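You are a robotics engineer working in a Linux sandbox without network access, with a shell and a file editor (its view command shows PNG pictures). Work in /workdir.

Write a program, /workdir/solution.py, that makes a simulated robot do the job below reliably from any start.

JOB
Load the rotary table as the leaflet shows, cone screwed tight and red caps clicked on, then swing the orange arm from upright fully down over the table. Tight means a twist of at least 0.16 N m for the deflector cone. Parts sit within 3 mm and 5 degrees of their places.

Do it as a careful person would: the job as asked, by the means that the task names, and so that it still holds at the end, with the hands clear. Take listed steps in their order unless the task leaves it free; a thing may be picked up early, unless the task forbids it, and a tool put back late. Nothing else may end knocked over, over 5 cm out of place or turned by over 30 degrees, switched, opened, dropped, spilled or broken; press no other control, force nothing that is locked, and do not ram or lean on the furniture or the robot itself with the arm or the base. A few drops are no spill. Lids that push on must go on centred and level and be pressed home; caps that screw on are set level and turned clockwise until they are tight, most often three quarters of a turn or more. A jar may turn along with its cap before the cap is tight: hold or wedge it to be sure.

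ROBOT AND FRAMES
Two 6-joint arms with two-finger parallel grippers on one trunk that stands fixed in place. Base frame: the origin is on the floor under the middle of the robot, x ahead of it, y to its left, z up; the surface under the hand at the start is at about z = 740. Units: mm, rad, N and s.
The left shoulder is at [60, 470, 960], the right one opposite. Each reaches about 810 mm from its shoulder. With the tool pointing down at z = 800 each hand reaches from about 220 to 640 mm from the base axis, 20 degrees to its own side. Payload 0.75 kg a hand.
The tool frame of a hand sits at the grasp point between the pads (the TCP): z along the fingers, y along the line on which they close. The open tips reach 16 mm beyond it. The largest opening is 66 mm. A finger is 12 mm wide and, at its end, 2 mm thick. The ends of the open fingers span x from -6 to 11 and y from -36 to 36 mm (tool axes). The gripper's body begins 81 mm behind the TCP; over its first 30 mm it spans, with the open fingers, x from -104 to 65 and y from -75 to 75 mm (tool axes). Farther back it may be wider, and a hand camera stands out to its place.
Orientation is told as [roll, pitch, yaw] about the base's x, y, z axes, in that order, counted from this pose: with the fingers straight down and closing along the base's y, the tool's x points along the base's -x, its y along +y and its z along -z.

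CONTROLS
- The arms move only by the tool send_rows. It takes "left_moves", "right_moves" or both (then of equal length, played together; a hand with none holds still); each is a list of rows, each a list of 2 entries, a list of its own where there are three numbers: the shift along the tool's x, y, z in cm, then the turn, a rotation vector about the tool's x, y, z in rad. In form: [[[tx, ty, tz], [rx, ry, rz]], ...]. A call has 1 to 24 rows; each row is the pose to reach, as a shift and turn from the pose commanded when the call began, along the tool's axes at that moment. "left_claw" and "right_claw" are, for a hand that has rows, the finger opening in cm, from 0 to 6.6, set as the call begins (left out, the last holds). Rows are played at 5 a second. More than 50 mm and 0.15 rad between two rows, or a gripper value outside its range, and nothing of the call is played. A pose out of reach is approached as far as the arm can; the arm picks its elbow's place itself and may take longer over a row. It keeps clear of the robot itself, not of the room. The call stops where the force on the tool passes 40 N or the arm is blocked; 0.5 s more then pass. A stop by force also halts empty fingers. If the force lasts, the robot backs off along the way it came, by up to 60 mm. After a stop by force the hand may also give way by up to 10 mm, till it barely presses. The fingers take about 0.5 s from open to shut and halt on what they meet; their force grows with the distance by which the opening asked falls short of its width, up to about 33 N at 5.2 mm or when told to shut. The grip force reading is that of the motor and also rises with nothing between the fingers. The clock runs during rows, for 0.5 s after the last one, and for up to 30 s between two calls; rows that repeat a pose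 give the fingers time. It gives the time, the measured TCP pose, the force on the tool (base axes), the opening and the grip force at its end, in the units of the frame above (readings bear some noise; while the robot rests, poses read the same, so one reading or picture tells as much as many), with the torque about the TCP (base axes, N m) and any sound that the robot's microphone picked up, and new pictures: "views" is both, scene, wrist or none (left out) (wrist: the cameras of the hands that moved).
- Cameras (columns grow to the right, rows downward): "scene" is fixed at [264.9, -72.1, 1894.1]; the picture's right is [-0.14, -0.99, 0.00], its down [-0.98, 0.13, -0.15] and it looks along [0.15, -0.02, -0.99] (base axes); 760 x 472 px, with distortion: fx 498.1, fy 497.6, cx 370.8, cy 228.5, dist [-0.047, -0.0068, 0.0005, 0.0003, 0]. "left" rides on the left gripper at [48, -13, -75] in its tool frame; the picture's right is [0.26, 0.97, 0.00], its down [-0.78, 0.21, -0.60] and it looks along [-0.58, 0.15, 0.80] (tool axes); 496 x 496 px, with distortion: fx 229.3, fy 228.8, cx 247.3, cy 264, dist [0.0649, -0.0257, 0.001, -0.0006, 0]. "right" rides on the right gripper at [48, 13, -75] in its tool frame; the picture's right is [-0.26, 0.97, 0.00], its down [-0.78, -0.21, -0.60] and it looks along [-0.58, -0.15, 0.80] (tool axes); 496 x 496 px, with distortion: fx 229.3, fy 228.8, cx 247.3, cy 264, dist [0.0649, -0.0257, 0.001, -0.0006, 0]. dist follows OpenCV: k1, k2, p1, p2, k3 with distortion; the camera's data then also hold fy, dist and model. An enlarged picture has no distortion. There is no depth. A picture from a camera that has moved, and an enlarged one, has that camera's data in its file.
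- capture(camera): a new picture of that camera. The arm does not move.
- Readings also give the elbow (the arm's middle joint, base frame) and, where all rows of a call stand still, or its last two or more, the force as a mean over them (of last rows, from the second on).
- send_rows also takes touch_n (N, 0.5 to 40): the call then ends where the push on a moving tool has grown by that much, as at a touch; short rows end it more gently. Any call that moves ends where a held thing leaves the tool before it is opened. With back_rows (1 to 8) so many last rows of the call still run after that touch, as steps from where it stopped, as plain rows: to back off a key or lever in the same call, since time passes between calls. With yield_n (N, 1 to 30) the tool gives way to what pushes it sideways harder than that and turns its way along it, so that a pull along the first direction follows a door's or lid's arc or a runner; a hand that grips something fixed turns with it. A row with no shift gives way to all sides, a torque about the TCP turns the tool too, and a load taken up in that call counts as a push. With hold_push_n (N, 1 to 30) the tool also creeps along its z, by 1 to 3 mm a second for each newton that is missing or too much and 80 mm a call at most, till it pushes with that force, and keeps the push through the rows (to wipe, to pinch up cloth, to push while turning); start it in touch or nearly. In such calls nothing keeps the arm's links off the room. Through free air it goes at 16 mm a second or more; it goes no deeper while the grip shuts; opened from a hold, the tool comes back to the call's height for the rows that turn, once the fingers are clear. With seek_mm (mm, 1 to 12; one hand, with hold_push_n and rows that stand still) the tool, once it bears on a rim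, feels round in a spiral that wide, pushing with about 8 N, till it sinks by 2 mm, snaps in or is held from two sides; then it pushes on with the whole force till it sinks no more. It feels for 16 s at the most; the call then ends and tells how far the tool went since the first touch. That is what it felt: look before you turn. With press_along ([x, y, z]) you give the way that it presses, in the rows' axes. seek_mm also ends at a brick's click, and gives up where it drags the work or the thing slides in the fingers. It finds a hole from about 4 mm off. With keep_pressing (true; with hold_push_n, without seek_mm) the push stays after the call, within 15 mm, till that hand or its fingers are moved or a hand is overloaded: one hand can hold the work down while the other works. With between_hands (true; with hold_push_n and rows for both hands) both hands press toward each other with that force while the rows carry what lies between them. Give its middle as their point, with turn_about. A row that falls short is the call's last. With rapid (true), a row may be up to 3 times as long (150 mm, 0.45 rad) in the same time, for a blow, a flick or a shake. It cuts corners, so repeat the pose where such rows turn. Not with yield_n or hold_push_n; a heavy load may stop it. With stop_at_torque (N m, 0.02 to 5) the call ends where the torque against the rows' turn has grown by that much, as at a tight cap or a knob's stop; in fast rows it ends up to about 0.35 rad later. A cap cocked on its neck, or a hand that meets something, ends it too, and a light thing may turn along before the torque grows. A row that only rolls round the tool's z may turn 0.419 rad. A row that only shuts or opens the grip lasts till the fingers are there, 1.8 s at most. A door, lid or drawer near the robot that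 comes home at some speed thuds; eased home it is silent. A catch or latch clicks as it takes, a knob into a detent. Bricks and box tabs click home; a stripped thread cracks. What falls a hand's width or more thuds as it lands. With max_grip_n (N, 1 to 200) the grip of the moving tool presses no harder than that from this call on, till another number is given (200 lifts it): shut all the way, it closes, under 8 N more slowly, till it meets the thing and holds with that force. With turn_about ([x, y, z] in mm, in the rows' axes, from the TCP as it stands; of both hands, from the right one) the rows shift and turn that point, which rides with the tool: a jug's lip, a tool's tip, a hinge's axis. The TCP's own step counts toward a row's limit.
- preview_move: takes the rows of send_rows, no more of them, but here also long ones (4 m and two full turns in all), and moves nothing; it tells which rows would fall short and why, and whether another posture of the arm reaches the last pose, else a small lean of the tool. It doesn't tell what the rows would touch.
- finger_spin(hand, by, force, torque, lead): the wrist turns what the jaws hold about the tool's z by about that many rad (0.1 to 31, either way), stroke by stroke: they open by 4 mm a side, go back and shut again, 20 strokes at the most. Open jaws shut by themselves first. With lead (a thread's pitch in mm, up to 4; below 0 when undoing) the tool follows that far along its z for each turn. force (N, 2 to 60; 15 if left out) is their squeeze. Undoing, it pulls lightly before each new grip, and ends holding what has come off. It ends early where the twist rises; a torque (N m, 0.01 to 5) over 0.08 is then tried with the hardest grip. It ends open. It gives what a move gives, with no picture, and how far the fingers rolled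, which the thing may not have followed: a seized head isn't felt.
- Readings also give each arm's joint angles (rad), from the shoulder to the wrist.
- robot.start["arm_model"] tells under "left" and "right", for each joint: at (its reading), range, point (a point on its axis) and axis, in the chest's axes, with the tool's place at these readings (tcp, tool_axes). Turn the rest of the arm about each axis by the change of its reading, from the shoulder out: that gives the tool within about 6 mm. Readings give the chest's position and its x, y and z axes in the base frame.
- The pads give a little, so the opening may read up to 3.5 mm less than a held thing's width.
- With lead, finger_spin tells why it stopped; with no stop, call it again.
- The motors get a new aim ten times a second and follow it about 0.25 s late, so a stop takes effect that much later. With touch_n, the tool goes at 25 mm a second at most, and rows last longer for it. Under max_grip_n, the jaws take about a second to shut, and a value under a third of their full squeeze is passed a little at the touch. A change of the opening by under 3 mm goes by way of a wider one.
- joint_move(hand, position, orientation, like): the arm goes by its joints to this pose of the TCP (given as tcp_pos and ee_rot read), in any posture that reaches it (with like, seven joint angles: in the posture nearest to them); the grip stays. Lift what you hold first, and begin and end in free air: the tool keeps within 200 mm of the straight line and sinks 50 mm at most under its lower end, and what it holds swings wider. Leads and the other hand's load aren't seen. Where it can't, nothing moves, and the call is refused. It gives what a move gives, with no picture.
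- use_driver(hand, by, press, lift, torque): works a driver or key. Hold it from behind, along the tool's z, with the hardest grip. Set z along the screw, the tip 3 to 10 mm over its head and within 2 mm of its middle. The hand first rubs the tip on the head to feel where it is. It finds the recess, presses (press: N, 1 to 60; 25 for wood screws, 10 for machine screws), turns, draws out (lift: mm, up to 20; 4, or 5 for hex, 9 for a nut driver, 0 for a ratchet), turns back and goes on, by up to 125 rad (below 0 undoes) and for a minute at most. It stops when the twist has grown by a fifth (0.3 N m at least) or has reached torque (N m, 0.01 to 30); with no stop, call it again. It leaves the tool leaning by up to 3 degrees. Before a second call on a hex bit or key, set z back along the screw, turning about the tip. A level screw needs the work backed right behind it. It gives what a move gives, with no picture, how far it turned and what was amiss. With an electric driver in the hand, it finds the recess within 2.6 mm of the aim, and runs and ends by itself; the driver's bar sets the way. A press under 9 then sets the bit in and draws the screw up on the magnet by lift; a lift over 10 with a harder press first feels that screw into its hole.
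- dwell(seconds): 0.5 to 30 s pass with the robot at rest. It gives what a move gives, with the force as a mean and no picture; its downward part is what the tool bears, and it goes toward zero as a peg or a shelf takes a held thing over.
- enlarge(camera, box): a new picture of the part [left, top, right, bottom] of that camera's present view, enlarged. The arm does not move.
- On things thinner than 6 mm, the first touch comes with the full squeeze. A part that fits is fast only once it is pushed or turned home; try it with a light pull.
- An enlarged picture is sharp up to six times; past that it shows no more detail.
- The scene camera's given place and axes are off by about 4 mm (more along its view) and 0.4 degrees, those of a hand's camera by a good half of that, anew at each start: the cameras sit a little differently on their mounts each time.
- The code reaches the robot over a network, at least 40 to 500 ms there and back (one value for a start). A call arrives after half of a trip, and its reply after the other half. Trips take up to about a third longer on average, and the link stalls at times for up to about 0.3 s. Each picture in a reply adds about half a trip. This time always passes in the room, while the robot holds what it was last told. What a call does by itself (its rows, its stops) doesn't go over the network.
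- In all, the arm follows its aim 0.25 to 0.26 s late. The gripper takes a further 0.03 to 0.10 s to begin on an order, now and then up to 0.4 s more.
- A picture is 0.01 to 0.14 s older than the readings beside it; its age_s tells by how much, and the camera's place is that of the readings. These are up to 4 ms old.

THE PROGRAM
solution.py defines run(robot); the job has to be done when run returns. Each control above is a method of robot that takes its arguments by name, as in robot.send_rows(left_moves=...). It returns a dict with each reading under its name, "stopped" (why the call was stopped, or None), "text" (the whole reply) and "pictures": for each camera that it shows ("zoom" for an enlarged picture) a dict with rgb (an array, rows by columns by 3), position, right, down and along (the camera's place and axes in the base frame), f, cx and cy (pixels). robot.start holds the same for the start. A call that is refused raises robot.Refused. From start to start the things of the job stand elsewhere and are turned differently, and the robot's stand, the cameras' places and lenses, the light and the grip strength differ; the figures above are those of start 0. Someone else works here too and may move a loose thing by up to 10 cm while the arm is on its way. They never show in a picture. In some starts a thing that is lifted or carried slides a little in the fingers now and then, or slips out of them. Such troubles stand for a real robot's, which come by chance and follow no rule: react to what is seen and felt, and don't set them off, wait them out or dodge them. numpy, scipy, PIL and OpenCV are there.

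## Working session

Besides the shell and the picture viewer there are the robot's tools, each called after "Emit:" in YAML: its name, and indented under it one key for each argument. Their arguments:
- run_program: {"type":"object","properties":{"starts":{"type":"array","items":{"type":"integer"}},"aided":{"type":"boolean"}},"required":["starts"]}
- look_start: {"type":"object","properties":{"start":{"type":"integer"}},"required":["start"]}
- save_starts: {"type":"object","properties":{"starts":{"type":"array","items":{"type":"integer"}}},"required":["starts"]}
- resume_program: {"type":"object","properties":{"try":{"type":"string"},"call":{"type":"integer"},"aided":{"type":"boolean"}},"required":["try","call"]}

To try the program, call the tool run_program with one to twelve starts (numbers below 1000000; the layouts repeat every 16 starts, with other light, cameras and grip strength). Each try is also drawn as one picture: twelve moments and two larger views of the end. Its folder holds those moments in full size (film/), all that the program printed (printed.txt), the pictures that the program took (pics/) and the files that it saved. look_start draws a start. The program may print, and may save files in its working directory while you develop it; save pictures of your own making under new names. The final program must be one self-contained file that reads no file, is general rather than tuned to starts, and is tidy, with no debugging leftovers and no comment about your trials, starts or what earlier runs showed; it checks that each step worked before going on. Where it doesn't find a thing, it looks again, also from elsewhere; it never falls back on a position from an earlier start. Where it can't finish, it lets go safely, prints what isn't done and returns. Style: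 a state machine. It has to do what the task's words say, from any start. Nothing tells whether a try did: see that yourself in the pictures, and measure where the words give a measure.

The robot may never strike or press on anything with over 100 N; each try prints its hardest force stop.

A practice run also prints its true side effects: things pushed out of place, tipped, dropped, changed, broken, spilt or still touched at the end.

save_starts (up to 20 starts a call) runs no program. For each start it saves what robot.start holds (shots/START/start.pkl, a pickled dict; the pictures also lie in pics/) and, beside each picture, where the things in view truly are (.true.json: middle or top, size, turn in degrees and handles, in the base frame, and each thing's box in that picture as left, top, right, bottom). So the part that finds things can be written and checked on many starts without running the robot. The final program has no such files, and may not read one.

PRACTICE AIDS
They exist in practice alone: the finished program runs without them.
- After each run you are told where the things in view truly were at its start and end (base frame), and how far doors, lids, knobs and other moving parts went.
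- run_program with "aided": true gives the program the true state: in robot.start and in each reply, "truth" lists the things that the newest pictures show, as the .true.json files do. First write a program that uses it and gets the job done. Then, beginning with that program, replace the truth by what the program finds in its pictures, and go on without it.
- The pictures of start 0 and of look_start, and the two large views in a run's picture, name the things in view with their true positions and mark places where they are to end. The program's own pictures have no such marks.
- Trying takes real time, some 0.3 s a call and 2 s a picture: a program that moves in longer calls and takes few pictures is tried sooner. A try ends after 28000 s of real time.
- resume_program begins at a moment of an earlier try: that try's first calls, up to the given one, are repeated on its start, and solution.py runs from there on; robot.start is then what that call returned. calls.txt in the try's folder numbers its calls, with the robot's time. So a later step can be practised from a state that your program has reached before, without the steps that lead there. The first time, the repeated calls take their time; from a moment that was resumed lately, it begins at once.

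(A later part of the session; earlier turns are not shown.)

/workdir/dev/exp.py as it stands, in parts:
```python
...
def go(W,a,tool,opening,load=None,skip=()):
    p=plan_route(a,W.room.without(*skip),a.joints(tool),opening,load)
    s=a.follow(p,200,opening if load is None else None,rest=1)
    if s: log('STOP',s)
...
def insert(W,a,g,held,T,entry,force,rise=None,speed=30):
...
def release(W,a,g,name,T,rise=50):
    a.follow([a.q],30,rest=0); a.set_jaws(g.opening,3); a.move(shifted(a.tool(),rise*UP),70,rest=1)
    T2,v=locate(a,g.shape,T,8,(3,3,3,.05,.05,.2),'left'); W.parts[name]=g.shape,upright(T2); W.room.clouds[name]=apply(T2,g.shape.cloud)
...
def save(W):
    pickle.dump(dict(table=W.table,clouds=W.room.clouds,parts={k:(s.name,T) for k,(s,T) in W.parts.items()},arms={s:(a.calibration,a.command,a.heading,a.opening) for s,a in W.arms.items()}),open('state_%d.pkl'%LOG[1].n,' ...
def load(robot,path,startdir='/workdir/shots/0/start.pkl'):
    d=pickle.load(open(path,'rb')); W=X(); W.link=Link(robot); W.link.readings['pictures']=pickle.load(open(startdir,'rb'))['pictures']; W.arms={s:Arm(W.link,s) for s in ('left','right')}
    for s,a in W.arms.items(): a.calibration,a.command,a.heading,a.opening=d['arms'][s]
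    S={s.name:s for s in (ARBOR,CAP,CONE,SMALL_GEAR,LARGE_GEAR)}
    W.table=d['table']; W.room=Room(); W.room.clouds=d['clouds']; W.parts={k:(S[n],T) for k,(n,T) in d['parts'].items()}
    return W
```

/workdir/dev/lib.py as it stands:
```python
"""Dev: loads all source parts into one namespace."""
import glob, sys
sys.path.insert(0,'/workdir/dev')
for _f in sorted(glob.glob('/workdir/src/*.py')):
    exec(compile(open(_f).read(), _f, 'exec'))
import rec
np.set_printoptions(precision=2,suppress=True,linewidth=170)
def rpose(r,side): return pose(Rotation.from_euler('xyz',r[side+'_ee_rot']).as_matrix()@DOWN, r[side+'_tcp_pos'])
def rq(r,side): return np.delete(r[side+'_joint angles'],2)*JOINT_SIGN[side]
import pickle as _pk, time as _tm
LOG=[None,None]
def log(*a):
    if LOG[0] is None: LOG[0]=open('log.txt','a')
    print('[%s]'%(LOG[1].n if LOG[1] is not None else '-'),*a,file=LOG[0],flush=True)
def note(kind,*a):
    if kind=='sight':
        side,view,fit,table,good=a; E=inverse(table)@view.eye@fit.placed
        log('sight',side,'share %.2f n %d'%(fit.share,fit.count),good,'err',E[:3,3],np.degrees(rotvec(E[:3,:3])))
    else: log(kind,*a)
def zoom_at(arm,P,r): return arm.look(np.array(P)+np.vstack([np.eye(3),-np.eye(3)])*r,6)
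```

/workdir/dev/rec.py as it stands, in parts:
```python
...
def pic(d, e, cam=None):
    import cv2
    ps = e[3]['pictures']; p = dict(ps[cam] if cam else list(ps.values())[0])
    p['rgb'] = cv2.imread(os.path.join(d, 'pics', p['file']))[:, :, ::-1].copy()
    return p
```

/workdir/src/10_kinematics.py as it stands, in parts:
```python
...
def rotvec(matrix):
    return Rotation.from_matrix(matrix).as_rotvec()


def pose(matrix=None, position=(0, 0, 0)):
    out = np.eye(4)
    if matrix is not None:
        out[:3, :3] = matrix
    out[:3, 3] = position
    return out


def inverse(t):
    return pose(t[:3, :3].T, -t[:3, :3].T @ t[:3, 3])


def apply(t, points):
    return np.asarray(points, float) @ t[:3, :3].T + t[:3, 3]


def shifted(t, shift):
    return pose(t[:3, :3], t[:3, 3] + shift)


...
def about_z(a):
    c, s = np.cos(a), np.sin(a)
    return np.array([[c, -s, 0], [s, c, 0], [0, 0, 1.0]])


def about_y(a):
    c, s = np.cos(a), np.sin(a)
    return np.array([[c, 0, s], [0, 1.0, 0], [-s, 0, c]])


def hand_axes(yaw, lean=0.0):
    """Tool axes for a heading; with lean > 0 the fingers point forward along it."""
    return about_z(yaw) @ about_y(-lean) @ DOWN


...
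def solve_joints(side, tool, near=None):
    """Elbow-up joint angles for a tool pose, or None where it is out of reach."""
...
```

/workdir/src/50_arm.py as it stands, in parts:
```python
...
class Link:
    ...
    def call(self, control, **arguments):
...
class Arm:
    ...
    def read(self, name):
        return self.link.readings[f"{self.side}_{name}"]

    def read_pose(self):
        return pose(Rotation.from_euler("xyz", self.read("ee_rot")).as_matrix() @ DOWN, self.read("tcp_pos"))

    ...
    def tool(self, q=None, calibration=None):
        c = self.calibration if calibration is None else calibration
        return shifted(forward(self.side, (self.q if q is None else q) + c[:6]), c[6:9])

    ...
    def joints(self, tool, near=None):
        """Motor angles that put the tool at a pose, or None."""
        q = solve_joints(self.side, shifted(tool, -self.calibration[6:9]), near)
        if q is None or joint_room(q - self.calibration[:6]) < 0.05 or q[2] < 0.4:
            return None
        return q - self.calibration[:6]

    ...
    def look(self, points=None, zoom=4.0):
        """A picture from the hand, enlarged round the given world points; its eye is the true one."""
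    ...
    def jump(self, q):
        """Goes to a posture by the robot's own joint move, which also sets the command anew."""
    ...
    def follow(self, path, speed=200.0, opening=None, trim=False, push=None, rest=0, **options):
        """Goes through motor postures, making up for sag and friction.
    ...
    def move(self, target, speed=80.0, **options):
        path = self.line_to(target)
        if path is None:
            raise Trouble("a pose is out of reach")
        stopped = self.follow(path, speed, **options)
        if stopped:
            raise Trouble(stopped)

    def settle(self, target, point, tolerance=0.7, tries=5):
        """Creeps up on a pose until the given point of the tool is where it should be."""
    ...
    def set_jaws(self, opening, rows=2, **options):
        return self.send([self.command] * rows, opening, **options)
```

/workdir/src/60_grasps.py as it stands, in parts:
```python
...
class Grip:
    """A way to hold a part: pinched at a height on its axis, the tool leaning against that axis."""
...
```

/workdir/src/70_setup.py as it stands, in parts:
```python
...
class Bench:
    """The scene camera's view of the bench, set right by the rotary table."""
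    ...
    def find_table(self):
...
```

```bash
cd /workdir
cut -c1-260 runs/009_start0/log.txt | sed -n '8,200p'
```

```text
[16] saved
[16] pick a1 spin 0.7853981633974483 clear 25.600170554139577
[18] loc arbor score 0.53 share 0.72 [ 339.49 -179.2   739.36] moved [ 0.49 -0.2  -0.64] tilt [ 0.12 -0.08]
[19] at [-1.04 -0.17 -0.31] [-1.03 -0.21 -0.3 ]
[20] grip 10.8 33.1 tool moved [-0.61 -0.24 -0.65]
[22] hand arbor score 0.34 share 0.57 [ 338.88 -179.75  789.17] moved [0.54 0.12 0.24] tilt [-0.44  0.88]
[22]   held [ 1.76  0.13 51.22] change [-0.2   0.01 -0.13] [-0.01  0.88 -0.  ] w 10.8 F [0.6, 0.0, -4.3]
[22] place spin 0.5235987755982988 clear 18.151477897598852
[24] hand arbor score 0.48 share 0.73 [ 437.9  -206.61  827.87] moved [ 0.2  0.2 -0.1] tilt [0.18 0.08]
[24]   held [ 1.76  0.17 51.36] change [-0.    0.04  0.14] [-0.09 -0.09 -0.  ] w 10.8 F [-3.0, -2.1, -0.4]
[25]    above [ 0.89 -0.78 19.07] tilt [-0.19 -0.06] F [1.3, 0.0, 1.9] w 10.8 lag [ 2.07 -0.04  3.44] 
[30]    settled [-0.48  0.69 20.42] tilt [-0.01 -0.21] F [-0.7, -0.5, -2.8] w 10.8 lag [ 4.75  3.49 14.69] 
[31]    down None [ 0.12 -0.29  0.54] tilt [0.08 0.31] F [1.3, 0.6, 1.9] w 10.8 lag [1.96 0.07 2.58] 
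[32]    push 5 None [-0.41  0.07 -0.13] tilt [ 0.15 -0.15] F [2.5, 1.0, -2.1] w 10.8 lag [1.23 0.85 9.8 ] 
[32] lbow: [221.7, -352.0, 1195.1]
right joints allow a turn about the tool's z of: [2.967, -2.967]
chest position: [-0.0, 0.1, 960.0]
chest axes: [[1.0, 0.0, -0.0001], [0.0, 1.0, 0.0], [0.0001, 0.0, 1.0]]
[36] left arbor score 0.63 share 0.72 [ 438.49 -207.39  788.79] moved [-0.27 -0.27 -0.21] tilt [0.06 0.03]
[36] saved
[36] pick a2 spin 1.0471975511965976 clear 40.0
[38] loc arbor score 0.51 share 0.67 [328.03 -16.32 739.66] moved [ 1.03 -0.32 -0.34] tilt [ 0.1  -0.12]
[39] at [-0.02 -0.34  0.52] [-0.01 -0.32  0.53]
[40] grip 11.0 32.8 tool moved [-0.15 -0.41  0.04]
[42] hand arbor score 0.31 share 0.66 [326.34 -16.45 787.77] moved [0.14 0.32 0.01] tilt [0.13 0.05]
[42]   held [19.43  0.16 48.06] change [-0.11  0.22 -0.17] [ 0.02  0.25 -0.01] w 11.0 F [0.2, 0.5, -4.5]
[42] place spin 0.7853981633974483 clear 13.954634310525535
[44] hand arbor score 0.31 share 0.60 [ 439.51 -131.77  826.26] moved [ 0.08  0.05 -0.14] tilt [0.13 0.22]
[44]   held [19.44  0.15 48.1 ] change [ 0.01 -0.01  0.03] [-0.03 -0.01  0.01] w 11.0 F [4.7, 3.8, -3.3]
[45]    above [-2.24  1.75 19.57] tilt [ 0.08 -0.08] F [-0.7, 0.4, 0.9] w 11.0 lag [1.12 2.78 4.72] 
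[50]    settled [ 0.64 -1.   21.05] tilt [0.03 0.18] F [-1.2, -0.8, -2.4] w 11.0 lag [ 5.75  4.78 18.03] 
[51]    down None [1.3  1.01 2.18] tilt [-0.23 -0.29] F [1.8, 0.8, 1.8] w 11.0 lag [-0.64  1.79  1.39] 
[52]    push 5 None [-0.72 -0.6  -0.71] tilt [0.08 0.13] F [4.7, 4.1, 8.4] w 11.0 lag [-4.55 -2.82 -5.46] 
[52] lbow: [190.5, -346.2, 1208.7]
right joints allow a turn about the tool's z of: [3.142, -2.793]
chest position: [-0.0, 0.2, 960.0]
chest axes: [[1.0, 0.0, 0.0], [0.0, 1.0, -0.0001], [0.0, 0.0001, 1.0]]
[56] left arbor score 0.49 share 0.66 [ 438.3  -129.48  788.59] moved [-0.16 -0.36 -0.41] tilt [0.09 0.03]
[56] saved
[56] pick S spin 3.141592653589793 clear 12.52914363630637
[58] loc small gear score 0.57 share 0.72 [ 364.84 -234.43  739.7 ] moved [ 0.84 -1.43 -0.3 ] tilt [-0.03  0.13]
[61] at [-0.7  -0.99 -0.95] [-0.6  -0.67 -0.36]
[62] grip 30.7 32.5 tool moved [-0.8  -0.87 -0.45]
[64] hand small gear score 0.30 share 0.74 [ 364.35 -235.45  788.7 ] moved [ 0.35 -1.12  0.1 ] tilt [0.48 0.35]
[64]   held [ 3.46  0.4  20.38] change [ 0.15  1.27 -0.17] [ 0.15 -0.07  0.  ] w 30.7 F [0.0, -0.1, -4.2]
[64] place spin 0.5235987755982988 clear 11.299112181586679
[67] hand small gear score 0.30 share 0.65 [ 439.56 -207.6   868.33] moved [ 0.19  0.16 -0.14] tilt [0.05 0.18]
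[67]   held [ 3.47  0.39 20.43] change [ 0.01 -0.01  0.06] [-0.    0.02 -0.  ] w 30.7 F [0.8, -0.1, 1.3]
[68]    above [-1.54 -0.59 33.98] tilt [ 0.21 -0.08] F [0.0, -0.6, 0.2] w 30.7 lag [1.46 2.42 3.31] 
[70]    settled [ 0.19  0.11 33.89] tilt [-0.11 -0.02] F [2.3, 1.2, -0.3] w 30.7 lag [1.47 2.43 9.08] 
[71]    down None [-0.57  0.4   0.02] tilt [0.25 0.  ] F [0.0, 0.8, 1.3] w 30.7 lag [1.6  1.04 3.05] 
[72]    push 5 None [-0.08  0.59 -0.14] tilt [ 0.03 -0.06] F [3.6, 2.6, 2.8] w 30.7 lag [ 1.68 -0.23  9.89] 
[72] lbow: [221.7, -350.2, 1193.5]
right joints allow a turn about the tool's z of: [2.967, -2.967]
chest position: [-0.1, 0.1, 960.0]
chest axes: [[1.0, 0.0, 0.0001], [0.0, 1.0, 0.0], [-0.0001, 0.0, 1.0]]
[76] left small gear score 0.34 share 0.49 [ 438.74 -206.68  814.31] moved [-0.02  0.43  0.31] tilt [ 0.07 -0.08]
[76] saved
[76] pick L spin 3.141592653589793 clear 11.916983880546013
[79] loc large gear score 0.44 share 0.60 [ 344.57 -356.43  739.89] moved [ 0.57 -1.43 -0.11] tilt [-0.03  0.21]
[81] at [-0.88 -1.09  0.07] [ 0.39  0.85 -0.25]
[82] grip 50.9 33.4 tool moved [ 1.48  1.07 -0.39]
[84] hand large gear score 0.40 share 0.65 [ 344.63 -356.03  788.58] moved [ 0.7   0.96 -0.03] tilt [0.29 0.33]
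[84]   held [ 4.61  0.44 20.46] change [ 0.24 -0.76 -0.07] [ 0.03 -0.01 -0.01] w 50.9 F [0.1, -0.2, -5.5]
[84] place spin 0.7853981633974483 clear 11.704372128438479
[87] hand large gear score 0.45 share 0.64 [ 434.53 -134.07  861.59] moved [ 0.09  0.02 -0.07] tilt [0.7  0.69]
[87]   held [ 4.69  0.47 20.37] change [ 0.08  0.02 -0.09] [-0.04 -0.01  0.02] w 50.9 F [-2.1, -1.7, -1.2]
[88]    above [-0.06  0.67 35.68] tilt [ 0.02 -0.02] F [-1.3, -1.1, 0.0] w 50.9 lag [2.31 4.39 6.19] 
[88]    settled [-0.06  0.67 35.68] tilt [ 0.02 -0.02] F [-1.3, -1.1, 0.0] w 50.9 lag [2.31 4.39 6.19] 
[89]    down None [ 0.56  0.07 -0.29] tilt [0.16 0.27] F [-1.3, -2.2, 4.1] w 50.9 lag [1.47 3.08 5.31] 
[90]    push 5 None [-1.   -0.62 -0.26] tilt [0.25 0.18] F [4.0, 4.0, 0.4] w 50.9 lag [-0.15 -0.04  8.9 ] 
[90] lbow: [194.9, -339.4, 1202.9]
right joints allow a turn about the tool's z of: [3.142, -2.967]
chest position: [-0.0, 0.1, 960.0]
chest axes: [[1.0, 0.0, 0.0], [0.0, 1.0, -0.0001], [0.0, 0.0001, 1.0]]
[94] left large gear score 0.42 share 0.58 [ 437.73 -129.9   813.84] moved [-0.73 -0.78 -0.16] tilt [ 0.   -0.02]
[94] saved
[94] pick c1 spin 0.2617993877991494 clear 10.12755151106252
[96] loc cap score 0.85 share 0.69 [ 345.06 -101.32  740.37] moved [1.06 0.68 0.37] tilt [-0.04 -0.07]
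[97] at [-0.12  0.27  1.27] [-0.18  0.29  1.28]
[98] grip 19.6 33.0 tool moved [-0.23  0.11  0.79]
[100] hand cap score 0.60 share 0.70 [ 345.67 -100.33  790.7 ] moved [-0.16  0.86  0.37] tilt [ 0.56 -0.78]
[100]   held [ 2.41  0.44 23.39] change [ 0.25  0.73 -0.42] [-0.42 -0.66 -0.  ] w 19.6 F [0.0, 1.2, -2.5]
[100] place spin 0.5235987755982988 clear 7.935776099606073
[102] hand cap score 0.55 share 0.67 [ 439.85 -206.43  867.68] moved [0.17 0.12 0.11] tilt [-0.11 -0.03]
[102]   held [ 2.42  0.46 23.36] change [ 0.01  0.02 -0.02] [ 0.01 -0.02  0.  ] w 19.6 F [1.6, 1.0, -2.0]
[103]    above [-0.76 -1.05 17.33] tilt [-0.01  0.13] F [1.2, 1.3, 0.9] w 19.6 lag [1.97 0.41 3.52] 
[104]    settled [ 0.01  0.69 18.96] tilt [ 0.07 -0.11] F [-3.5, -2.0, -0.3] w 19.6 lag [3.98 1.88 6.39] 
[105]    down None [1.08 0.49 2.09] tilt [-0.32 -0.34] F [-0.2, 0.7, 4.5] w 19.6 lag [ 1.3  -1.    0.38] 
[106]    push 5 None [0.4  0.12 0.53] tilt [-0.13 -0.03] F [1.8, 1.2, 5.0] w 19.6 lag [-1.64  0.08 -1.89] 
[106] lbow: [214.5, -355.9, 1196.0]
right joints allow a turn about the tool's z of: [2.967, -2.967]
chest position: [-0.0, 0.2, 960.0]
chest axes: [[1.0, 0.0, 0.0], [0.0, 1.0, -0.0001], [0.0, 0.0001, 1.0]]
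[107]    push 10 None [-0.27  0.06 -0.66] tilt [ 0.27 -0.28] F [0.5, -0.4, 11.6] w 19.6 lag [-4.76 -0.73 -6.55] 
[107] 9, 1196.0]
right joints allow a turn about the tool's z of: [2.967, -2.967]
chest position: [-0.1, 0.2, 960.0]
chest axes: [[1.0, 0.0, 0.0001], [0.0, 1.0, -0.0001], [-0.0001, 0.0001, 1.0]]
heard: snap
[108]    push 20 None [-0.77 -0.01 -0.75] tilt [ 0.3  -0.35] F [7.2, 3.7, 14.1] w 19.6 lag [-7.51 -0.91 -7.17] 
[108] 214.5, -355.9, 1196.0]
right joints allow a turn about the tool's z of: [2.967, -2.967]
chest position: [-0.1, 0.2, 960.0]
chest axes: [[1.0, 0.0, 0.0001], [0.0, 1.0, -0.0001], [-0.0001, 0.0001, 1.0]]
[112] left cap score 0.82 share 0.70 [ 438.43 -207.03  830.84] moved [-0.33  0.09 -0.16] tilt [ 0.16 -0.05]
[112] saved
[112] pick cone spin 0.2617993877991494 clear 12.301300509743669
[114] loc cone score 0.78 share 0.56 [ 762.14 -333.17  740.06] moved [0.14 0.83 0.06] tilt [-1.33 -0.3 ]
[117] at [0.83 2.72 1.88] [-1.56  0.33 -0.71]
[118] grip 34.7 33.1 tool moved [-1.68  0.47 -0.21]
[120] hand cone score 0.64 share 0.51 [ 757.54 -332.6   767.04] moved [-0.05  0.48  0.59] tilt [-2.4   0.97]
[120]   held [ 7.06 -0.33 19.95] change [-0.5   0.52 -0.54] [ 1.48  1.7  -1.11] w 34.7 F [6.9, 1.1, -5.7]
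[120] place spin 2.8797932657906435 clear 6.016183072233616
[123] hand cone score 0.58 share 0.49 [ 344.01 -420.2   773.  ] moved [ 0.56 -0.1  -0.35] tilt [-1.16  0.99]
[123]   held [ 7.53 -0.11 19.96] change [0.47 0.22 0.01] [-1.17 -0.34  0.88] w 34.7 F [0.3, 1.1, -0.2]
[124]    above [ 1.63 -0.37  5.45] tilt [-0.17 -0.09] F [-3.0, 0.0, -0.1] w 34.7 lag [4.91 0.69 2.04] 
[125]    settled [-0.02 -0.13  4.17] tilt [-0.06  0.07] F [1.1, 0.3, -1.6] w 34.7 lag [0.92 0.52 4.2 ] 
[126]    down None [ 0.45 -0.09  0.11] tilt [ 0.09 -0.21] F [-5.0, 0.1, 2.0] w 34.7 lag [4.43 1.56 2.57] 
[127]    push 2 None [ 0.53 -0.06  0.32] tilt [-0.27 -0.02] F [4.5, 0.1, 1.6] w 34.7 lag [4.48 0.94 6.11] 
[127] : [290.0, -452.7, 1163.5]
right joints allow a turn about the tool's z of: [5.934, 0.0]
chest position: [-0.0, 0.2, 960.0]
chest axes: [[1.0, 0.0, 0.0001], [0.0, 1.0, -0.0001], [-0.0001, 0.0001, 1.0]]
[131] left cone score 0.78 share 0.62 [ 345.65 -419.45  739.72] moved [ 0.65  0.55 -0.28] tilt [ 1.2  -0.54]
[131] saved
[131] pick cone spin 0.2617993877991494 clear 18.877385430424056
[134] loc cone score 0.69 share 0.58 [ 346.35 -419.36  739.8 ] moved [0.7  0.09 0.08] tilt [-0.65 -0.01]
[135] at [-0.61 -0.93  0.1 ] [-0.66 -0.89  0.11]
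[136] grip 34.2 33.2 tool moved [-0.49 -0.79 -0.13]
[138] hand cone score 0.55 share 0.52 [ 346.93 -420.63  789.02] moved [ 1.01 -0.05 -0.55] tilt [-1.43 -0.85]
[138]   held [-1.26  0.12 21.52] change [-0.6  -0.44  0.65] [ 1.05 -0.36  0.02] w 34.2 F [0.3, -0.5, -5.2]
[138] place spin 0.2617993877991494 clear 10.462171990228686
[140] hand cone score 0.39 share 0.55 [ 502.57 -169.09  829.25] moved [0.02 0.01 0.19] tilt [0.79 0.84]
[140]   held [-1.1   0.07 21.4 ] change [ 0.16 -0.05 -0.12] [-0.38  0.24 -0.01] w 34.2 F [-2.7, -1.4, -0.3]
[141]    above [ 1.6   0.01 11.32] tilt [ 0.06 -0.24] F [-0.7, 1.2, -0.5] w 34.2 lag [3.17 1.08 5.99] 
[144]    settled [ 0.23  0.13 10.43] tilt [-0.25 -0.02] F [1.2, 0.5, -0.2] w 34.2 lag [1.9  2.34 5.39] 
[145]    down None [0.7  0.24 1.25] tilt [-0.23 -0.14] F [1.5, 1.0, 9.4] w 34.2 lag [1.56 1.89 3.98] 
[146]    push 4 None [0.49 0.3  1.21] tilt [ 0.03 -0.17] F [-2.5, -2.4, 5.6] w 34.2 lag [-0.52  0.97 -0.17] 
[146] lbow: [266.0, -320.4, 1129.0]
right joints allow a turn about the tool's z of: [2.793, -3.316]
chest position: [-0.0, 0.1, 960.0]
chest axes: [[1.0, 0.0, 0.0], [0.0, 1.0, -0.0001], [0.0, 0.0001, 1.0]]
[146] saved
[147] time: 307.7
left_tcp_pos: [30.5, 230.6, 1096.3]
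left_ee_rot: [0.002, 0.014, -1.497]
left_force: [0.2, -0.2, 0.9]
left_mean force: [0.02, -0.05, 0.04]
left_wrist_torque: [-0.02, 0.02, 0.02]
left_gripper_width: 66.1
left_grip_force: 0.0
left_joint angles: [1.693, -0.374, 0.0, 1.827, 0.0, 1.702, 0.195]
left_elbow: [67.5, 524.0, 1262.4]
right_tcp_pos: [508.2, -162.4, 839.2]
right_ee_rot: [-0.035, -0.009, 0.471]
right_force: [1.5, 1.1, 1.4]
right_mean force: [0.88, 0.61, 2.19]
right_wrist_torque: [-0.13, 0.07, 0.01]
right_gripper_width: 66.0
right_grip_force: 0.2
right_joint angles: [0.614, 0.798, 0.0, 1.072, -0.037, 1.269, 0.154]
right_elbow: [270.8, -319.8, 1126.4]
chest position: [-0.0, 0.1, 960.0]
chest axes: [[1.0, 0.0, 0.0], [0.0, 1.0, 0.0], [0.0, 0.0, 1.0]]
fingers rolled: 6.301
strokes: 6 dz 15.509652686088884 [ 0.61  0.8   1.07 -0.04  1.27  0.15]
[148] time: 312.4
left_tcp_pos: [30.5, 230.6, 1096.3]
left_ee_rot: [0.002, 0.014, -1.497]
left_force: [-0.2, 0.7, 0.0]
left_mean force: [0.09, -0.28, 0.04]
left_wrist_torque: [-0.01, 0.0, -0.02]
left_gripper_width: 66.1
left_grip_force: 0.1
left_joint angles: [1.693, -0.374, 0.0, 1.827, 0.0, 1.702, 0.195]
left_elbow: [67.5, 524.0, 1262.4]
right_tcp_pos: [509.4, -161.5, 851.6]
right_ee_rot: [-0.035, -0.014, 0.468]
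right_force: [-0.6, -0.1, -0.3]
right_mean force: [-0.11, 0.26, 0.68]
right_wrist_torque: [-0.02, -0.01, 0.04]
right_gripper_width: 0.0
right_grip_force: 0.0
right_joint angles: [0.614, 0.784, 0.0, 1.056, -0.038, 1.295, 0.155]
right_elbow: [266.1, -323.3, 1130.9]
chest position: [-0.0, 0.1, 960.0]
chest axes: [[1.0, 0.0, 0.0], [0.0, 1.0, 0.0], [0.0, 0.0, 1.0]]
fingers rolled: 0.0
strokes: 0
stopped: the grip shut on nothing dz 12.353055287544976 [ 0.62  0.78  1.05 -0.04  1.29  0.16]
[152] left cone score 0.94 share 0.65 [ 506.7  -167.44  800.66] moved [0.54 0.41 0.66] tilt [-0.3  -0.46]
[152] saved
```

View /workdir/runs/009_start0/film.png

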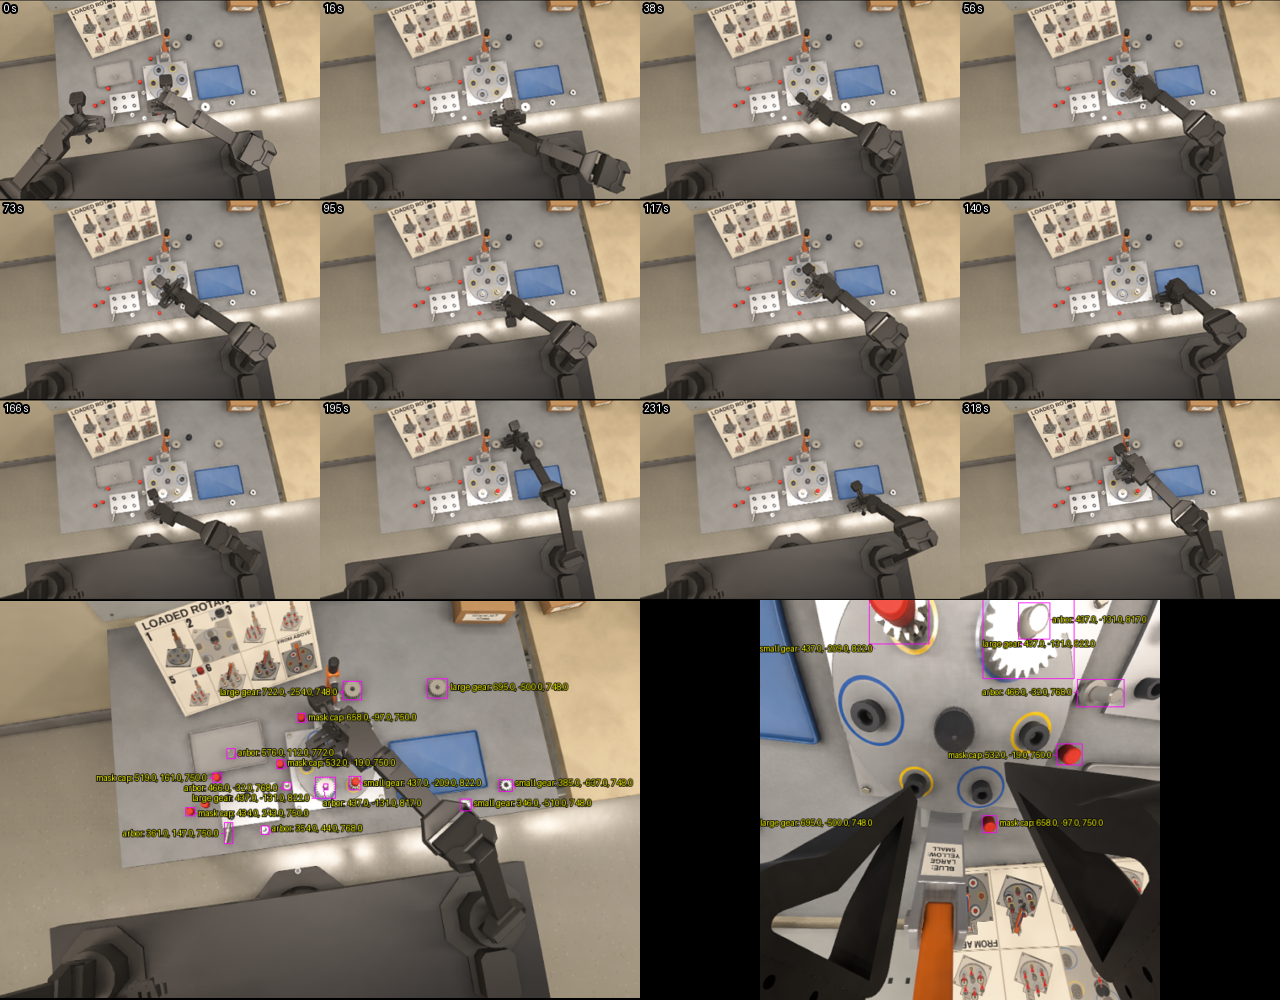

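```bash
cd /workdir
cat > solution.py <<'E'
import sys; sys.path.insert(0,'/workdir/dev')
from exp import *
def run(robot):
    robot=rec.Rec(robot); LOG[1]=robot
    W=load(robot,'/workdir/runs/009_start0/state_146.pkl'); a=W.arms['right']
    def st(s):
        c=solve_joints('right',a.command,a.q); r=a.link.readings
        log(s,'q6 %.3f lag6 %.4f'%(a.q[5],c[5]-a.q[5]),'pos',a.tool()[:3,3]-W.table[:3,3],'tq',a.read('wrist_torque'),'F',a.read('force'),'w',a.width,a.read('grip_force'),r.get('heard'),r['time'])
    def roll(by,step,**o):
        n=int(np.ceil(abs(by)/step)); rows=[[[0,0,0],[0,0,by*(k+1)/n]] for k in range(n)]
        r=W.link.call('send_rows',right_moves=rows,**o)
        a.command=a.read_pose() if r['stopped'] else a.command@pose(about_z(by)); return r['stopped']
    log(list(a.link.readings)); st('start'); a.set_jaws(0,3,max_grip_n=12); st('soft')
    for i in range(5): st(roll(.5,.15))
    a.set_jaws(46,3); roll(-2.6,.4); roll(-2.6,.4); st('back'); a.set_jaws(0,6); st('shut')
    for i in range(20):
        s=roll(.25,.07); st(s)
        if abs(a.read('wrist_torque')[2])>.15: break
    for i in range(6):
        s=roll(.03,.015); st(s)
        if abs(a.read('wrist_torque')[2])>.33: break
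    g=Grip(CONE,9,0.); a.heading=np.zeros(6); release(W,a,g,'cone',W.table@pose(None,[0,0,12])); save(W)
    def lever(phi,lean,r=178): return W.table@pose(None,HINGE)@pose(hand_axes(0,lean),about_y(-phi)@[0,0,r])@pose(None,-PINCH*[1,1,.5])
    T=lever(0,1.15); go(W,a,T@pose(None,[0,0,-60]),50); v=a.look(); a.move(T,50,rest=1); a.settle(T,PINCH,1.5,1); v=a.look(); a.set_jaws(0,6,max_grip_n=18); st('grip')
    phi=0
    for new in np.radians([5,10,20,30,45,60,75,85,90,93,96]):
        s=a.follow([a.joints(lever(p,1.15),a.q) for p in np.linspace(phi,new,5)[1:]],50,rest=1); phi=new
        p=apply(inverse(W.table@pose(None,HINGE))@a.tool(),PINCH*[1,1,.5]); log('phi',np.degrees(phi),'at',np.degrees(np.arctan2(-p[0],p[2])),np.hypot(p[0],p[2]),p[1],s,a.read('force'),a.read('wrist_torque'),a.width,a.link.readings.get('heard'),a.link.readings['text'][-30:])
        if s: break
    a.look(); a.set_jaws(50,4,max_grip_n=200); a.move(shifted(a.tool(),[-40,0,70])); a.look(); a.jump(PARK['right'])
    b=Bench(W.link); b.find_table(); log(b.table[:3,3],rotvec(b.table[:3,:3]))
E
```

```text
(no output)
```

Emit:
resume_program:
  try: "009_start0"
  call: 146

```text
start 0: the program ran to its end; ended at 356 s after 64 calls; force stops 0; side effects: none; picture: runs/010_start0/film.png
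truly, at the start (base frame, mm): arbor middle [354.0, 44.0, 768.0], turned -14.0 degrees; large gear middle [695.0, -500.0, 748.0], turned -118.0 degrees; arbor middle [328.0, -18.0, 768.0], turned 71.0 degrees; small gear middle [385.0, -637.0, 748.0], turned -23.0 degrees; arbor middle [339.0, -181.0, 768.0], turned 46.0 degrees; large gear middle [722.0, -254.0, 748.0], turned -57.0 degrees; arbor middle [576.0, 112.0, 772.0], turned 161.0 degrees; small gear middle [346.0, -510.0, 748.0], turned -12.0 degrees; arbor middle [466.0, -32.0, 768.0], turned -35.0 degrees; large gear middle [342.0, -357.0, 748.0], turned -127.0 degrees; arbor middle [361.0, 147.0, 750.0], turned 39.0 degrees; small gear middle [363.0, -235.0, 748.0], turned -128.0 degrees; mask cap middle [434.0, 243.0, 750.0], turned 149.0 degrees; mask cap middle [519.0, 161.0, 750.0], turned 11.0 degrees; mask cap middle [532.0, -19.0, 750.0], turned -173.0 degrees; mask cap middle [658.0, -97.0, 750.0], turned 24.0 degrees
truly, at the end (base frame, mm): arbor middle [354.0, 44.0, 768.0], turned -14.0 degrees; large gear middle [695.0, -500.0, 748.0], turned -118.0 degrees; arbor middle [437.0, -131.0, 817.0], turned 57.0 degrees; small gear middle [385.0, -637.0, 748.0], turned -23.0 degrees; arbor middle [437.0, -209.0, 817.0], turned 33.0 degrees; large gear middle [722.0, -254.0, 748.0], turned -57.0 degrees; arbor middle [576.0, 112.0, 772.0], turned 161.0 degrees; small gear middle [346.0, -510.0, 748.0], turned -12.0 degrees; arbor middle [466.0, -32.0, 768.0], turned -35.0 degrees; large gear middle [437.0, -131.0, 822.0], turned 98.0 degrees; arbor middle [361.0, 147.0, 750.0], turned 39.0 degrees; small gear middle [437.0, -209.0, 822.0], turned 84.0 degrees; mask cap middle [434.0,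 243.0, 750.0], turned 149.0 degrees; mask cap middle [519.0, 161.0, 750.0], turned 11.0 degrees; mask cap middle [532.0, -19.0, 750.0], turned -173.0 degrees; mask cap middle [658.0, -97.0, 750.0], turned 24.0 degrees
```

```bash
cd /workdir && cut -c1-230 runs/010_start0/log.txt
```

```text
[0] ['stopped', 'text', 'time', 'left_tcp_pos', 'left_ee_rot', 'left_force', 'left_wrist_torque', 'left_gripper_width', 'left_grip_force', 'left_joint angles', 'left_elbow', 'right_tcp_pos', 'right_ee_rot', 'right_force', 'right_w
[0] start q6 0.275 lag6 0.0078 pos [-0.17 -0.39 36.72] tq [-0.04, -0.21, 0.09] F [-2.2, -1.7, 6.0] w 34.3 32.9 None 247.6
[1] soft q6 0.280 lag6 0.0027 pos [-0.17 -0.39 36.72] tq [-0.03, 0.07, 0.01] F [0.0, -0.5, 6.9] w 34.7 14.3 None 249.0
[2] None q6 0.776 lag6 0.0066 pos [-0.06 -0.09 36.51] tq [0.03, 0.09, 0.03] F [1.7, -0.4, 6.8] w 34.7 14.3 None 250.6
[3] None q6 1.271 lag6 0.0119 pos [ 0.05  0.03 36.34] tq [0.18, -0.08, 0.08] F [-1.4, -1.7, 2.6] w 34.7 13.4 None 252.1
[4] None q6 1.772 lag6 0.0111 pos [ 0.24  0.12 36.04] tq [0.02, -0.13, 0.03] F [0.4, -0.3, 5.1] w 34.7 13.8 None 253.7
[5] None q6 2.273 lag6 0.0096 pos [ 0.45  0.12 35.93] tq [0.03, -0.1, 0.02] F [1.0, -0.2, 4.0] w 34.7 14.2 None 255.3
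[6] None q6 2.776 lag6 0.0065 pos [ 0.75  0.02 35.73] tq [0.12, -0.12, 0.02] F [2.0, 1.1, 7.0] w 34.9 14.8 None 256.9
[9] back q6 -2.411 lag6 -0.0065 pos [-3.17 -2.12 28.89] tq [-0.02, -0.03, 0.02] F [-1.7, -1.6, 0.9] w 45.6 0.1 None 262.8
[10] shut q6 -2.415 lag6 -0.0017 pos [-3.64  0.55 29.1 ] tq [0.06, -0.09, -0.01] F [-1.1, -1.7, 2.1] w 35.1 9.9 None 265.5
[11] None q6 -2.178 lag6 0.0112 pos [-3.64  1.33 29.38] tq [-0.02, 0.04, 0.05] F [2.5, 1.2, -0.5] w 35.1 10.3 None 267.2
[12] None q6 -1.932 lag6 0.0145 pos [-3.22  2.41 29.26] tq [-0.03, 0.03, 0.08] F [4.1, 3.2, 0.3] w 35.1 9.8 None 268.8
[13] None q6 -1.678 lag6 0.0112 pos [-2.3   2.97 29.2 ] tq [0.18, -0.26, 0.06] F [5.1, 4.5, 0.1] w 34.9 9.7 None 270.6
[14] None q6 -1.435 lag6 0.0175 pos [-1.39  3.08 29.4 ] tq [0.2, -0.14, 0.05] F [3.3, 4.0, -0.1] w 34.9 10.1 None 272.1
[15] None q6 -1.183 lag6 0.0160 pos [-0.38  2.98 29.48] tq [0.19, -0.19, 0.05] F [4.9, 3.2, -0.2] w 34.9 9.9 None 273.7
[16] None q6 -0.930 lag6 0.0133 pos [ 0.21  2.45 29.63] tq [0.02, -0.03, 0.03] F [8.4, 4.8, 0.6] w 34.9 9.2 None 275.3
[17] None q6 -0.676 lag6 0.0088 pos [ 0.79  1.24 29.7 ] tq [0.1, -0.29, 0.04] F [5.3, 4.8, 0.7] w 34.8 10.8 None 276.9
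[18] None q6 -0.426 lag6 0.0088 pos [ 0.49  0.49 29.65] tq [0.06, -0.12, 0.06] F [4.9, 2.6, -0.6] w 35.0 9.6 None 278.4
[19] None q6 -0.181 lag6 0.0142 pos [ 0.28  0.04 29.6 ] tq [0.0, -0.08, 0.03] F [6.3, 4.7, -0.5] w 35.0 9.9 None 280.2
[20] None q6 0.078 lag6 0.0052 pos [ 0.27 -0.36 29.51] tq [0.11, -0.18, -0.01] F [3.6, 2.9, 0.2] w 35.1 10.5 None 281.8
[21] None q6 0.322 lag6 0.0111 pos [ 0.17 -0.36 29.51] tq [0.06, 0.09, 0.05] F [7.1, 4.8, 0.9] w 35.0 9.5 None 283.4
[22] None q6 0.571 lag6 0.0123 pos [ 0.08 -0.25 29.32] tq [0.16, -0.22, 0.04] F [4.5, 2.0, -1.0] w 34.5 10.1 None 284.9
[23] None q6 0.825 lag6 0.0079 pos [ 0.09 -0.18 29.19] tq [0.06, 0.1, 0.03] F [8.0, 5.1, 5.7] w 34.5 9.7 None 286.5
[24] None q6 1.078 lag6 0.0050 pos [-0.21  0.13 29.31] tq [0.05, 0.01, 0.01] F [5.8, 3.1, 3.8] w 34.8 9.9 None 288.1
[25] None q6 1.322 lag6 0.0106 pos [-0.52  0.24 29.73] tq [0.16, -0.2, 0.04] F [3.2, 0.1, -0.4] w 34.9 10.0 None 289.6
[26] None q6 1.570 lag6 0.0125 pos [-0.21  0.42 29.59] tq [0.21, -0.31, 0.07] F [3.9, 2.8, 0.0] w 34.8 9.9 None 291.3
[27] None q6 1.825 lag6 0.0076 pos [-0.22  0.45 29.73] tq [0.17, -0.19, 0.03] F [2.4, 0.7, 0.1] w 34.9 10.5 None 292.9
[28] None q6 2.073 lag6 0.0097 pos [ 0.09  0.52 29.6 ] tq [0.14, -0.23, 0.01] F [4.3, 2.1, -0.5] w 34.8 10.2 None 294.5
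[29] None q6 2.322 lag6 0.0107 pos [ 0.18  0.03 29.7 ] tq [0.11, -0.18, 0.03] F [1.9, 0.1, 0.2] w 34.9 10.7 None 296.0
[30] None q6 2.572 lag6 0.0107 pos [ 0.18 -0.07 29.3 ] tq [0.12, -0.2, 0.01] F [4.1, 3.2, 0.0] w 34.9 10.8 None 297.6
[31] None q6 2.602 lag6 0.0105 pos [-0.04 -0.54 29.43] tq [-0.12, -0.13, 0.07] F [6.2, 4.7, 0.5] w 34.8 10.1 None 298.8
[32] None q6 2.635 lag6 0.0078 pos [ 0.08 -0.55 29.31] tq [-0.03, 0.03, 0.03] F [6.7, 5.2, 4.4] w 34.8 9.8 None 300.0
[33] None q6 2.661 lag6 0.0118 pos [-0.23 -0.76 29.7 ] tq [0.1, -0.22, 0.07] F [2.5, 1.1, -0.3] w 34.8 10.2 None 301.1
[34] None q6 2.697 lag6 0.0063 pos [-0.54 -1.15 29.92] tq [0.09, -0.23, 0.03] F [1.1, 0.9, -0.1] w 34.8 10.0 None 302.3
[35] None q6 2.721 lag6 0.0116 pos [-0.33 -1.05 29.71] tq [-0.04, 0.0, 0.02] F [6.8, 3.3, 4.4] w 34.9 9.9 None 303.5
[36] None q6 2.755 lag6 0.0082 pos [-0.53 -1.05 29.81] tq [0.14, -0.12, 0.01] F [2.2, 1.2, 0.8] w 34.9 10.1 None 304.8
[40] left cone score 0.73 share 0.56 [ 505.99 -168.45  801.98] moved [-0.17 -0.6   1.98] tilt [0.81 0.72]
[40] saved
[46] grip q6 1.115 lag6 0.0024 pos [136.79   0.05 303.91] tq [0.03, 0.1, 0.06] F [-6.4, -4.0, 0.0] w 21.6 16.6 None 324.4
[47] phi 5.0 at 4.824404736400766 179.31001293690218 -0.7172303774363367 None [8.0, 4.3, 0.9] [0.05, -0.03, 0.15] 21.6 None 1.0, 0.0], [0.0001, 0.0, 1.0]]
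[48] phi 10.0 at 9.872143742073048 179.2833357832402 -0.6738929796325266 None [7.0, 5.5, 0.4] [0.09, -0.03, 0.11] 21.6 None 1.0, 0.0], [0.0001, 0.0, 1.0]]
[49] phi 20.0 at 19.715761760368245 178.49587777680975 -0.5346241743861551 None [5.1, 5.9, 0.8] [-0.01, 0.04, -0.21] 21.6 None 0, 1.0, 0.0], [0.0, 0.0, 1.0]]
[50] phi 29.999999999999996 at 29.722954938354636 177.89430995892815 -0.715616404341455 None [6.2, 4.9, -0.3] [0.08, -0.04, 0.03] 21.6 None 0, 1.0, 0.0], [0.0, 0.0, 1.0]]
[51] phi 45.0 at 44.969977883125445 176.5642364768529 -0.5062970478985902 None [6.4, 5.5, -0.3] [0.01, -0.09, 0.09] 21.6 None 1.0, 0.0], [0.0001, 0.0, 1.0]]
[52] phi 59.99999999999999 at 59.86316724575031 175.41487452944816 -0.24492227563652325 None [7.6, 3.8, 0.0] [-0.01, -0.07, 0.12] 21.6 None .0001], [0.0003, 0.0001, 1.0]]
[53] phi 75.0 at 73.8327226650097 174.48085968993715 -0.4323524221680445 None [10.7, 4.8, -0.7] [0.06, -0.04, 0.11] 21.6 None .0002], [0.0003, 0.0002, 1.0]]
[54] phi 85.0 at 82.74086917581732 173.26727985110725 -0.42290688585402847 None [12.2, 6.7, 1.6] [0.13, -0.1, 0.04] 21.8 None .0002], [0.0003, 0.0002, 1.0]]
[55] phi 90.0 at 86.40411826475612 172.6948536182694 -0.2761935911789758 None [4.3, 2.3, 8.6] [0.1, 0.02, 0.12] 21.8 None  -0.0001], [0.0, 0.0001, 1.0]]
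[56] phi 93.0 at 87.17577123439364 172.26424415941548 -0.15137507070554723 None [-1.9, -3.1, 15.9] [-0.03, 0.06, 0.05] 21.8 None .0, 0.0], [-0.0003, 0.0, 1.0]]
[57] phi 96.00000000000001 at 89.94895383525879 171.08616078780673 -0.041664779802641605 None [-2.2, -3.8, 16.1] [-0.01, -0.23, 0.08] 21.8 None .0, 0.0], [-0.0003, 0.0, 1.0]]
[64] [ 506.17 -167.86  788.  ] [0. 0. 0.]
```

View /workdir/runs/010_start0/film.png

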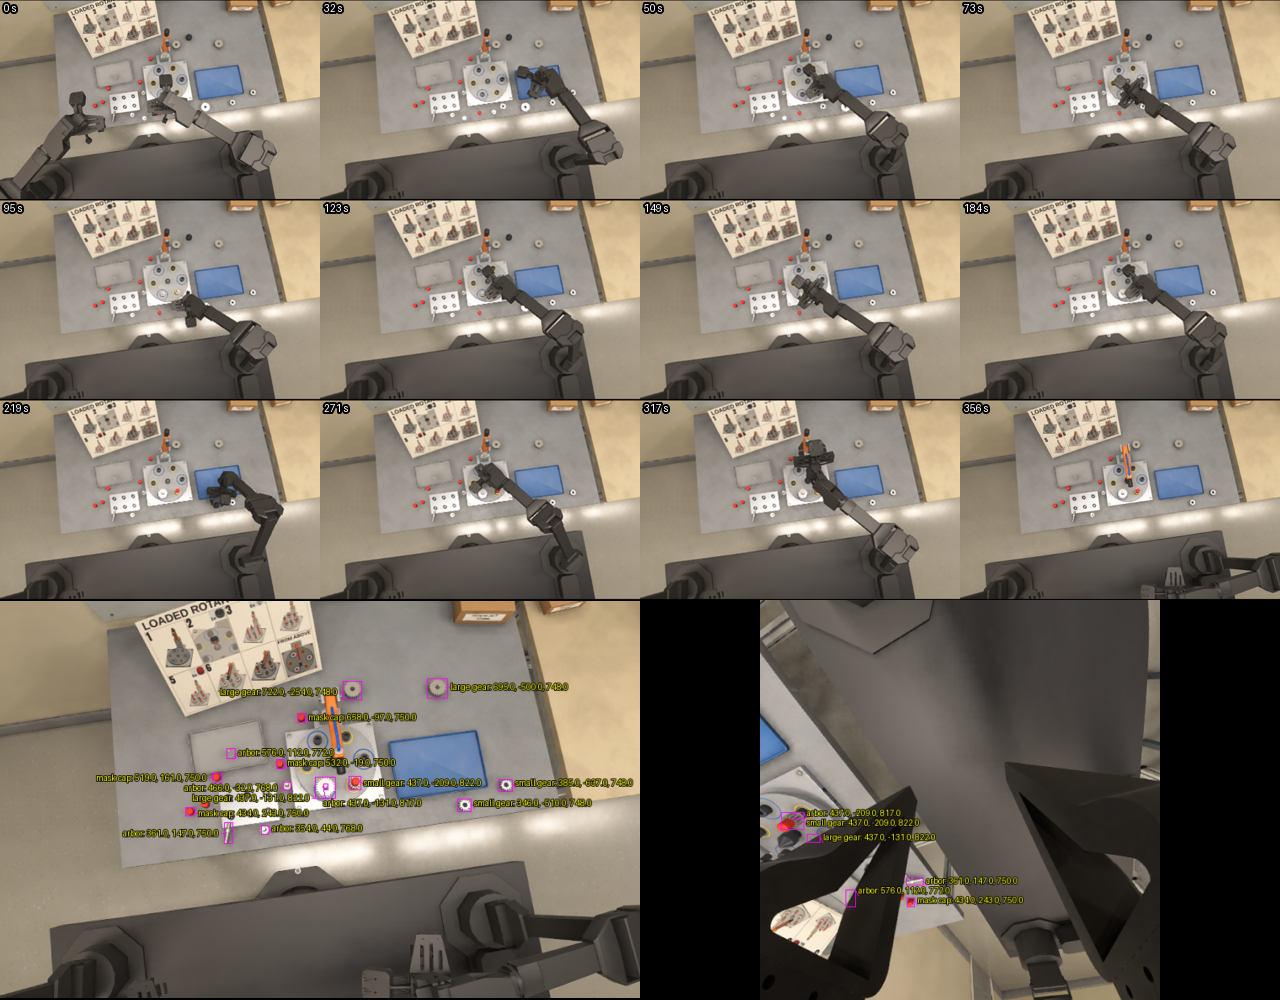

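```bash
cd /workdir
ls runs/010_start0/pics | grep png | tail -12; grep -c . runs/010_start0/calls.txt; python3 - <<'E'
import sys; sys.path.insert(0,'/workdir/dev')
from lib import *
d='runs/010_start0'; R=rec.load(d); ims=[]
for e in R[1:]:
    if e[3]['pictures']:
        p=rec.pic(d,e); im=p['rgb'][:,:,::-1]; print(e[0],e[1],im.shape); ims.append(cv2.resize(im,(int(im.shape[1]*496/im.shape[0]),496)))
print(set(k for e in R for k in e[3]))
print([ (e[0],e[3]['text'].split('heard')[1]) for e in R if 'heard' in e[3]['text']])
a=np.hstack(ims[:4]); b=np.hstack([ims[4],ims[-1]]); b=np.hstack([b,np.zeros((496,a.shape[1]-b.shape[1],3),np.uint8)])
cv2.imwrite('view/a.png',np.vstack([a,b]))
print([ (e[0],round(e[4])) for e in R[::10]])
E
```

```text
221_zoom.png
225_right.png
227_right.png
241_right.png
244_right.png
247_scene.png
248_zoom.png
210
40 enlarge (496, 496, 3)
43 capture (496, 496, 3)
45 capture (496, 496, 3)
58 capture (496, 496, 3)
61 capture (496, 496, 3)
63 capture (472, 760, 3)
64 enlarge (473, 760, 3)
{'stopped', 'left_ee_rot', 'chest position', 'right_grip_force', 'chest axes', '4.43 times; it has an f, cx and cy of its own', 'left_elbow', 'right_wrist_torque', 'left_gripper_width', 'right_force', 'right_ee_rot', 'right_mean force', 'left_force', 'left_mean force', 'left_tcp_pos', 'right_elbow', 'arm_model', 'left_wrist_torque', "right joints allow a turn about the tool's z of", '5.03 times; it has an f, cx and cy of its own', 'right_tcp_pos', 'pictures', 'right_gripper_width', 'left_joint angles', 'time', 'text', 'taken', 'left_grip_force', 'right_joint angles'}
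[]
[(0, 0), (10, 12), (20, 23), (30, 36), (40, 44), (50, 57), (60, 68)]
```

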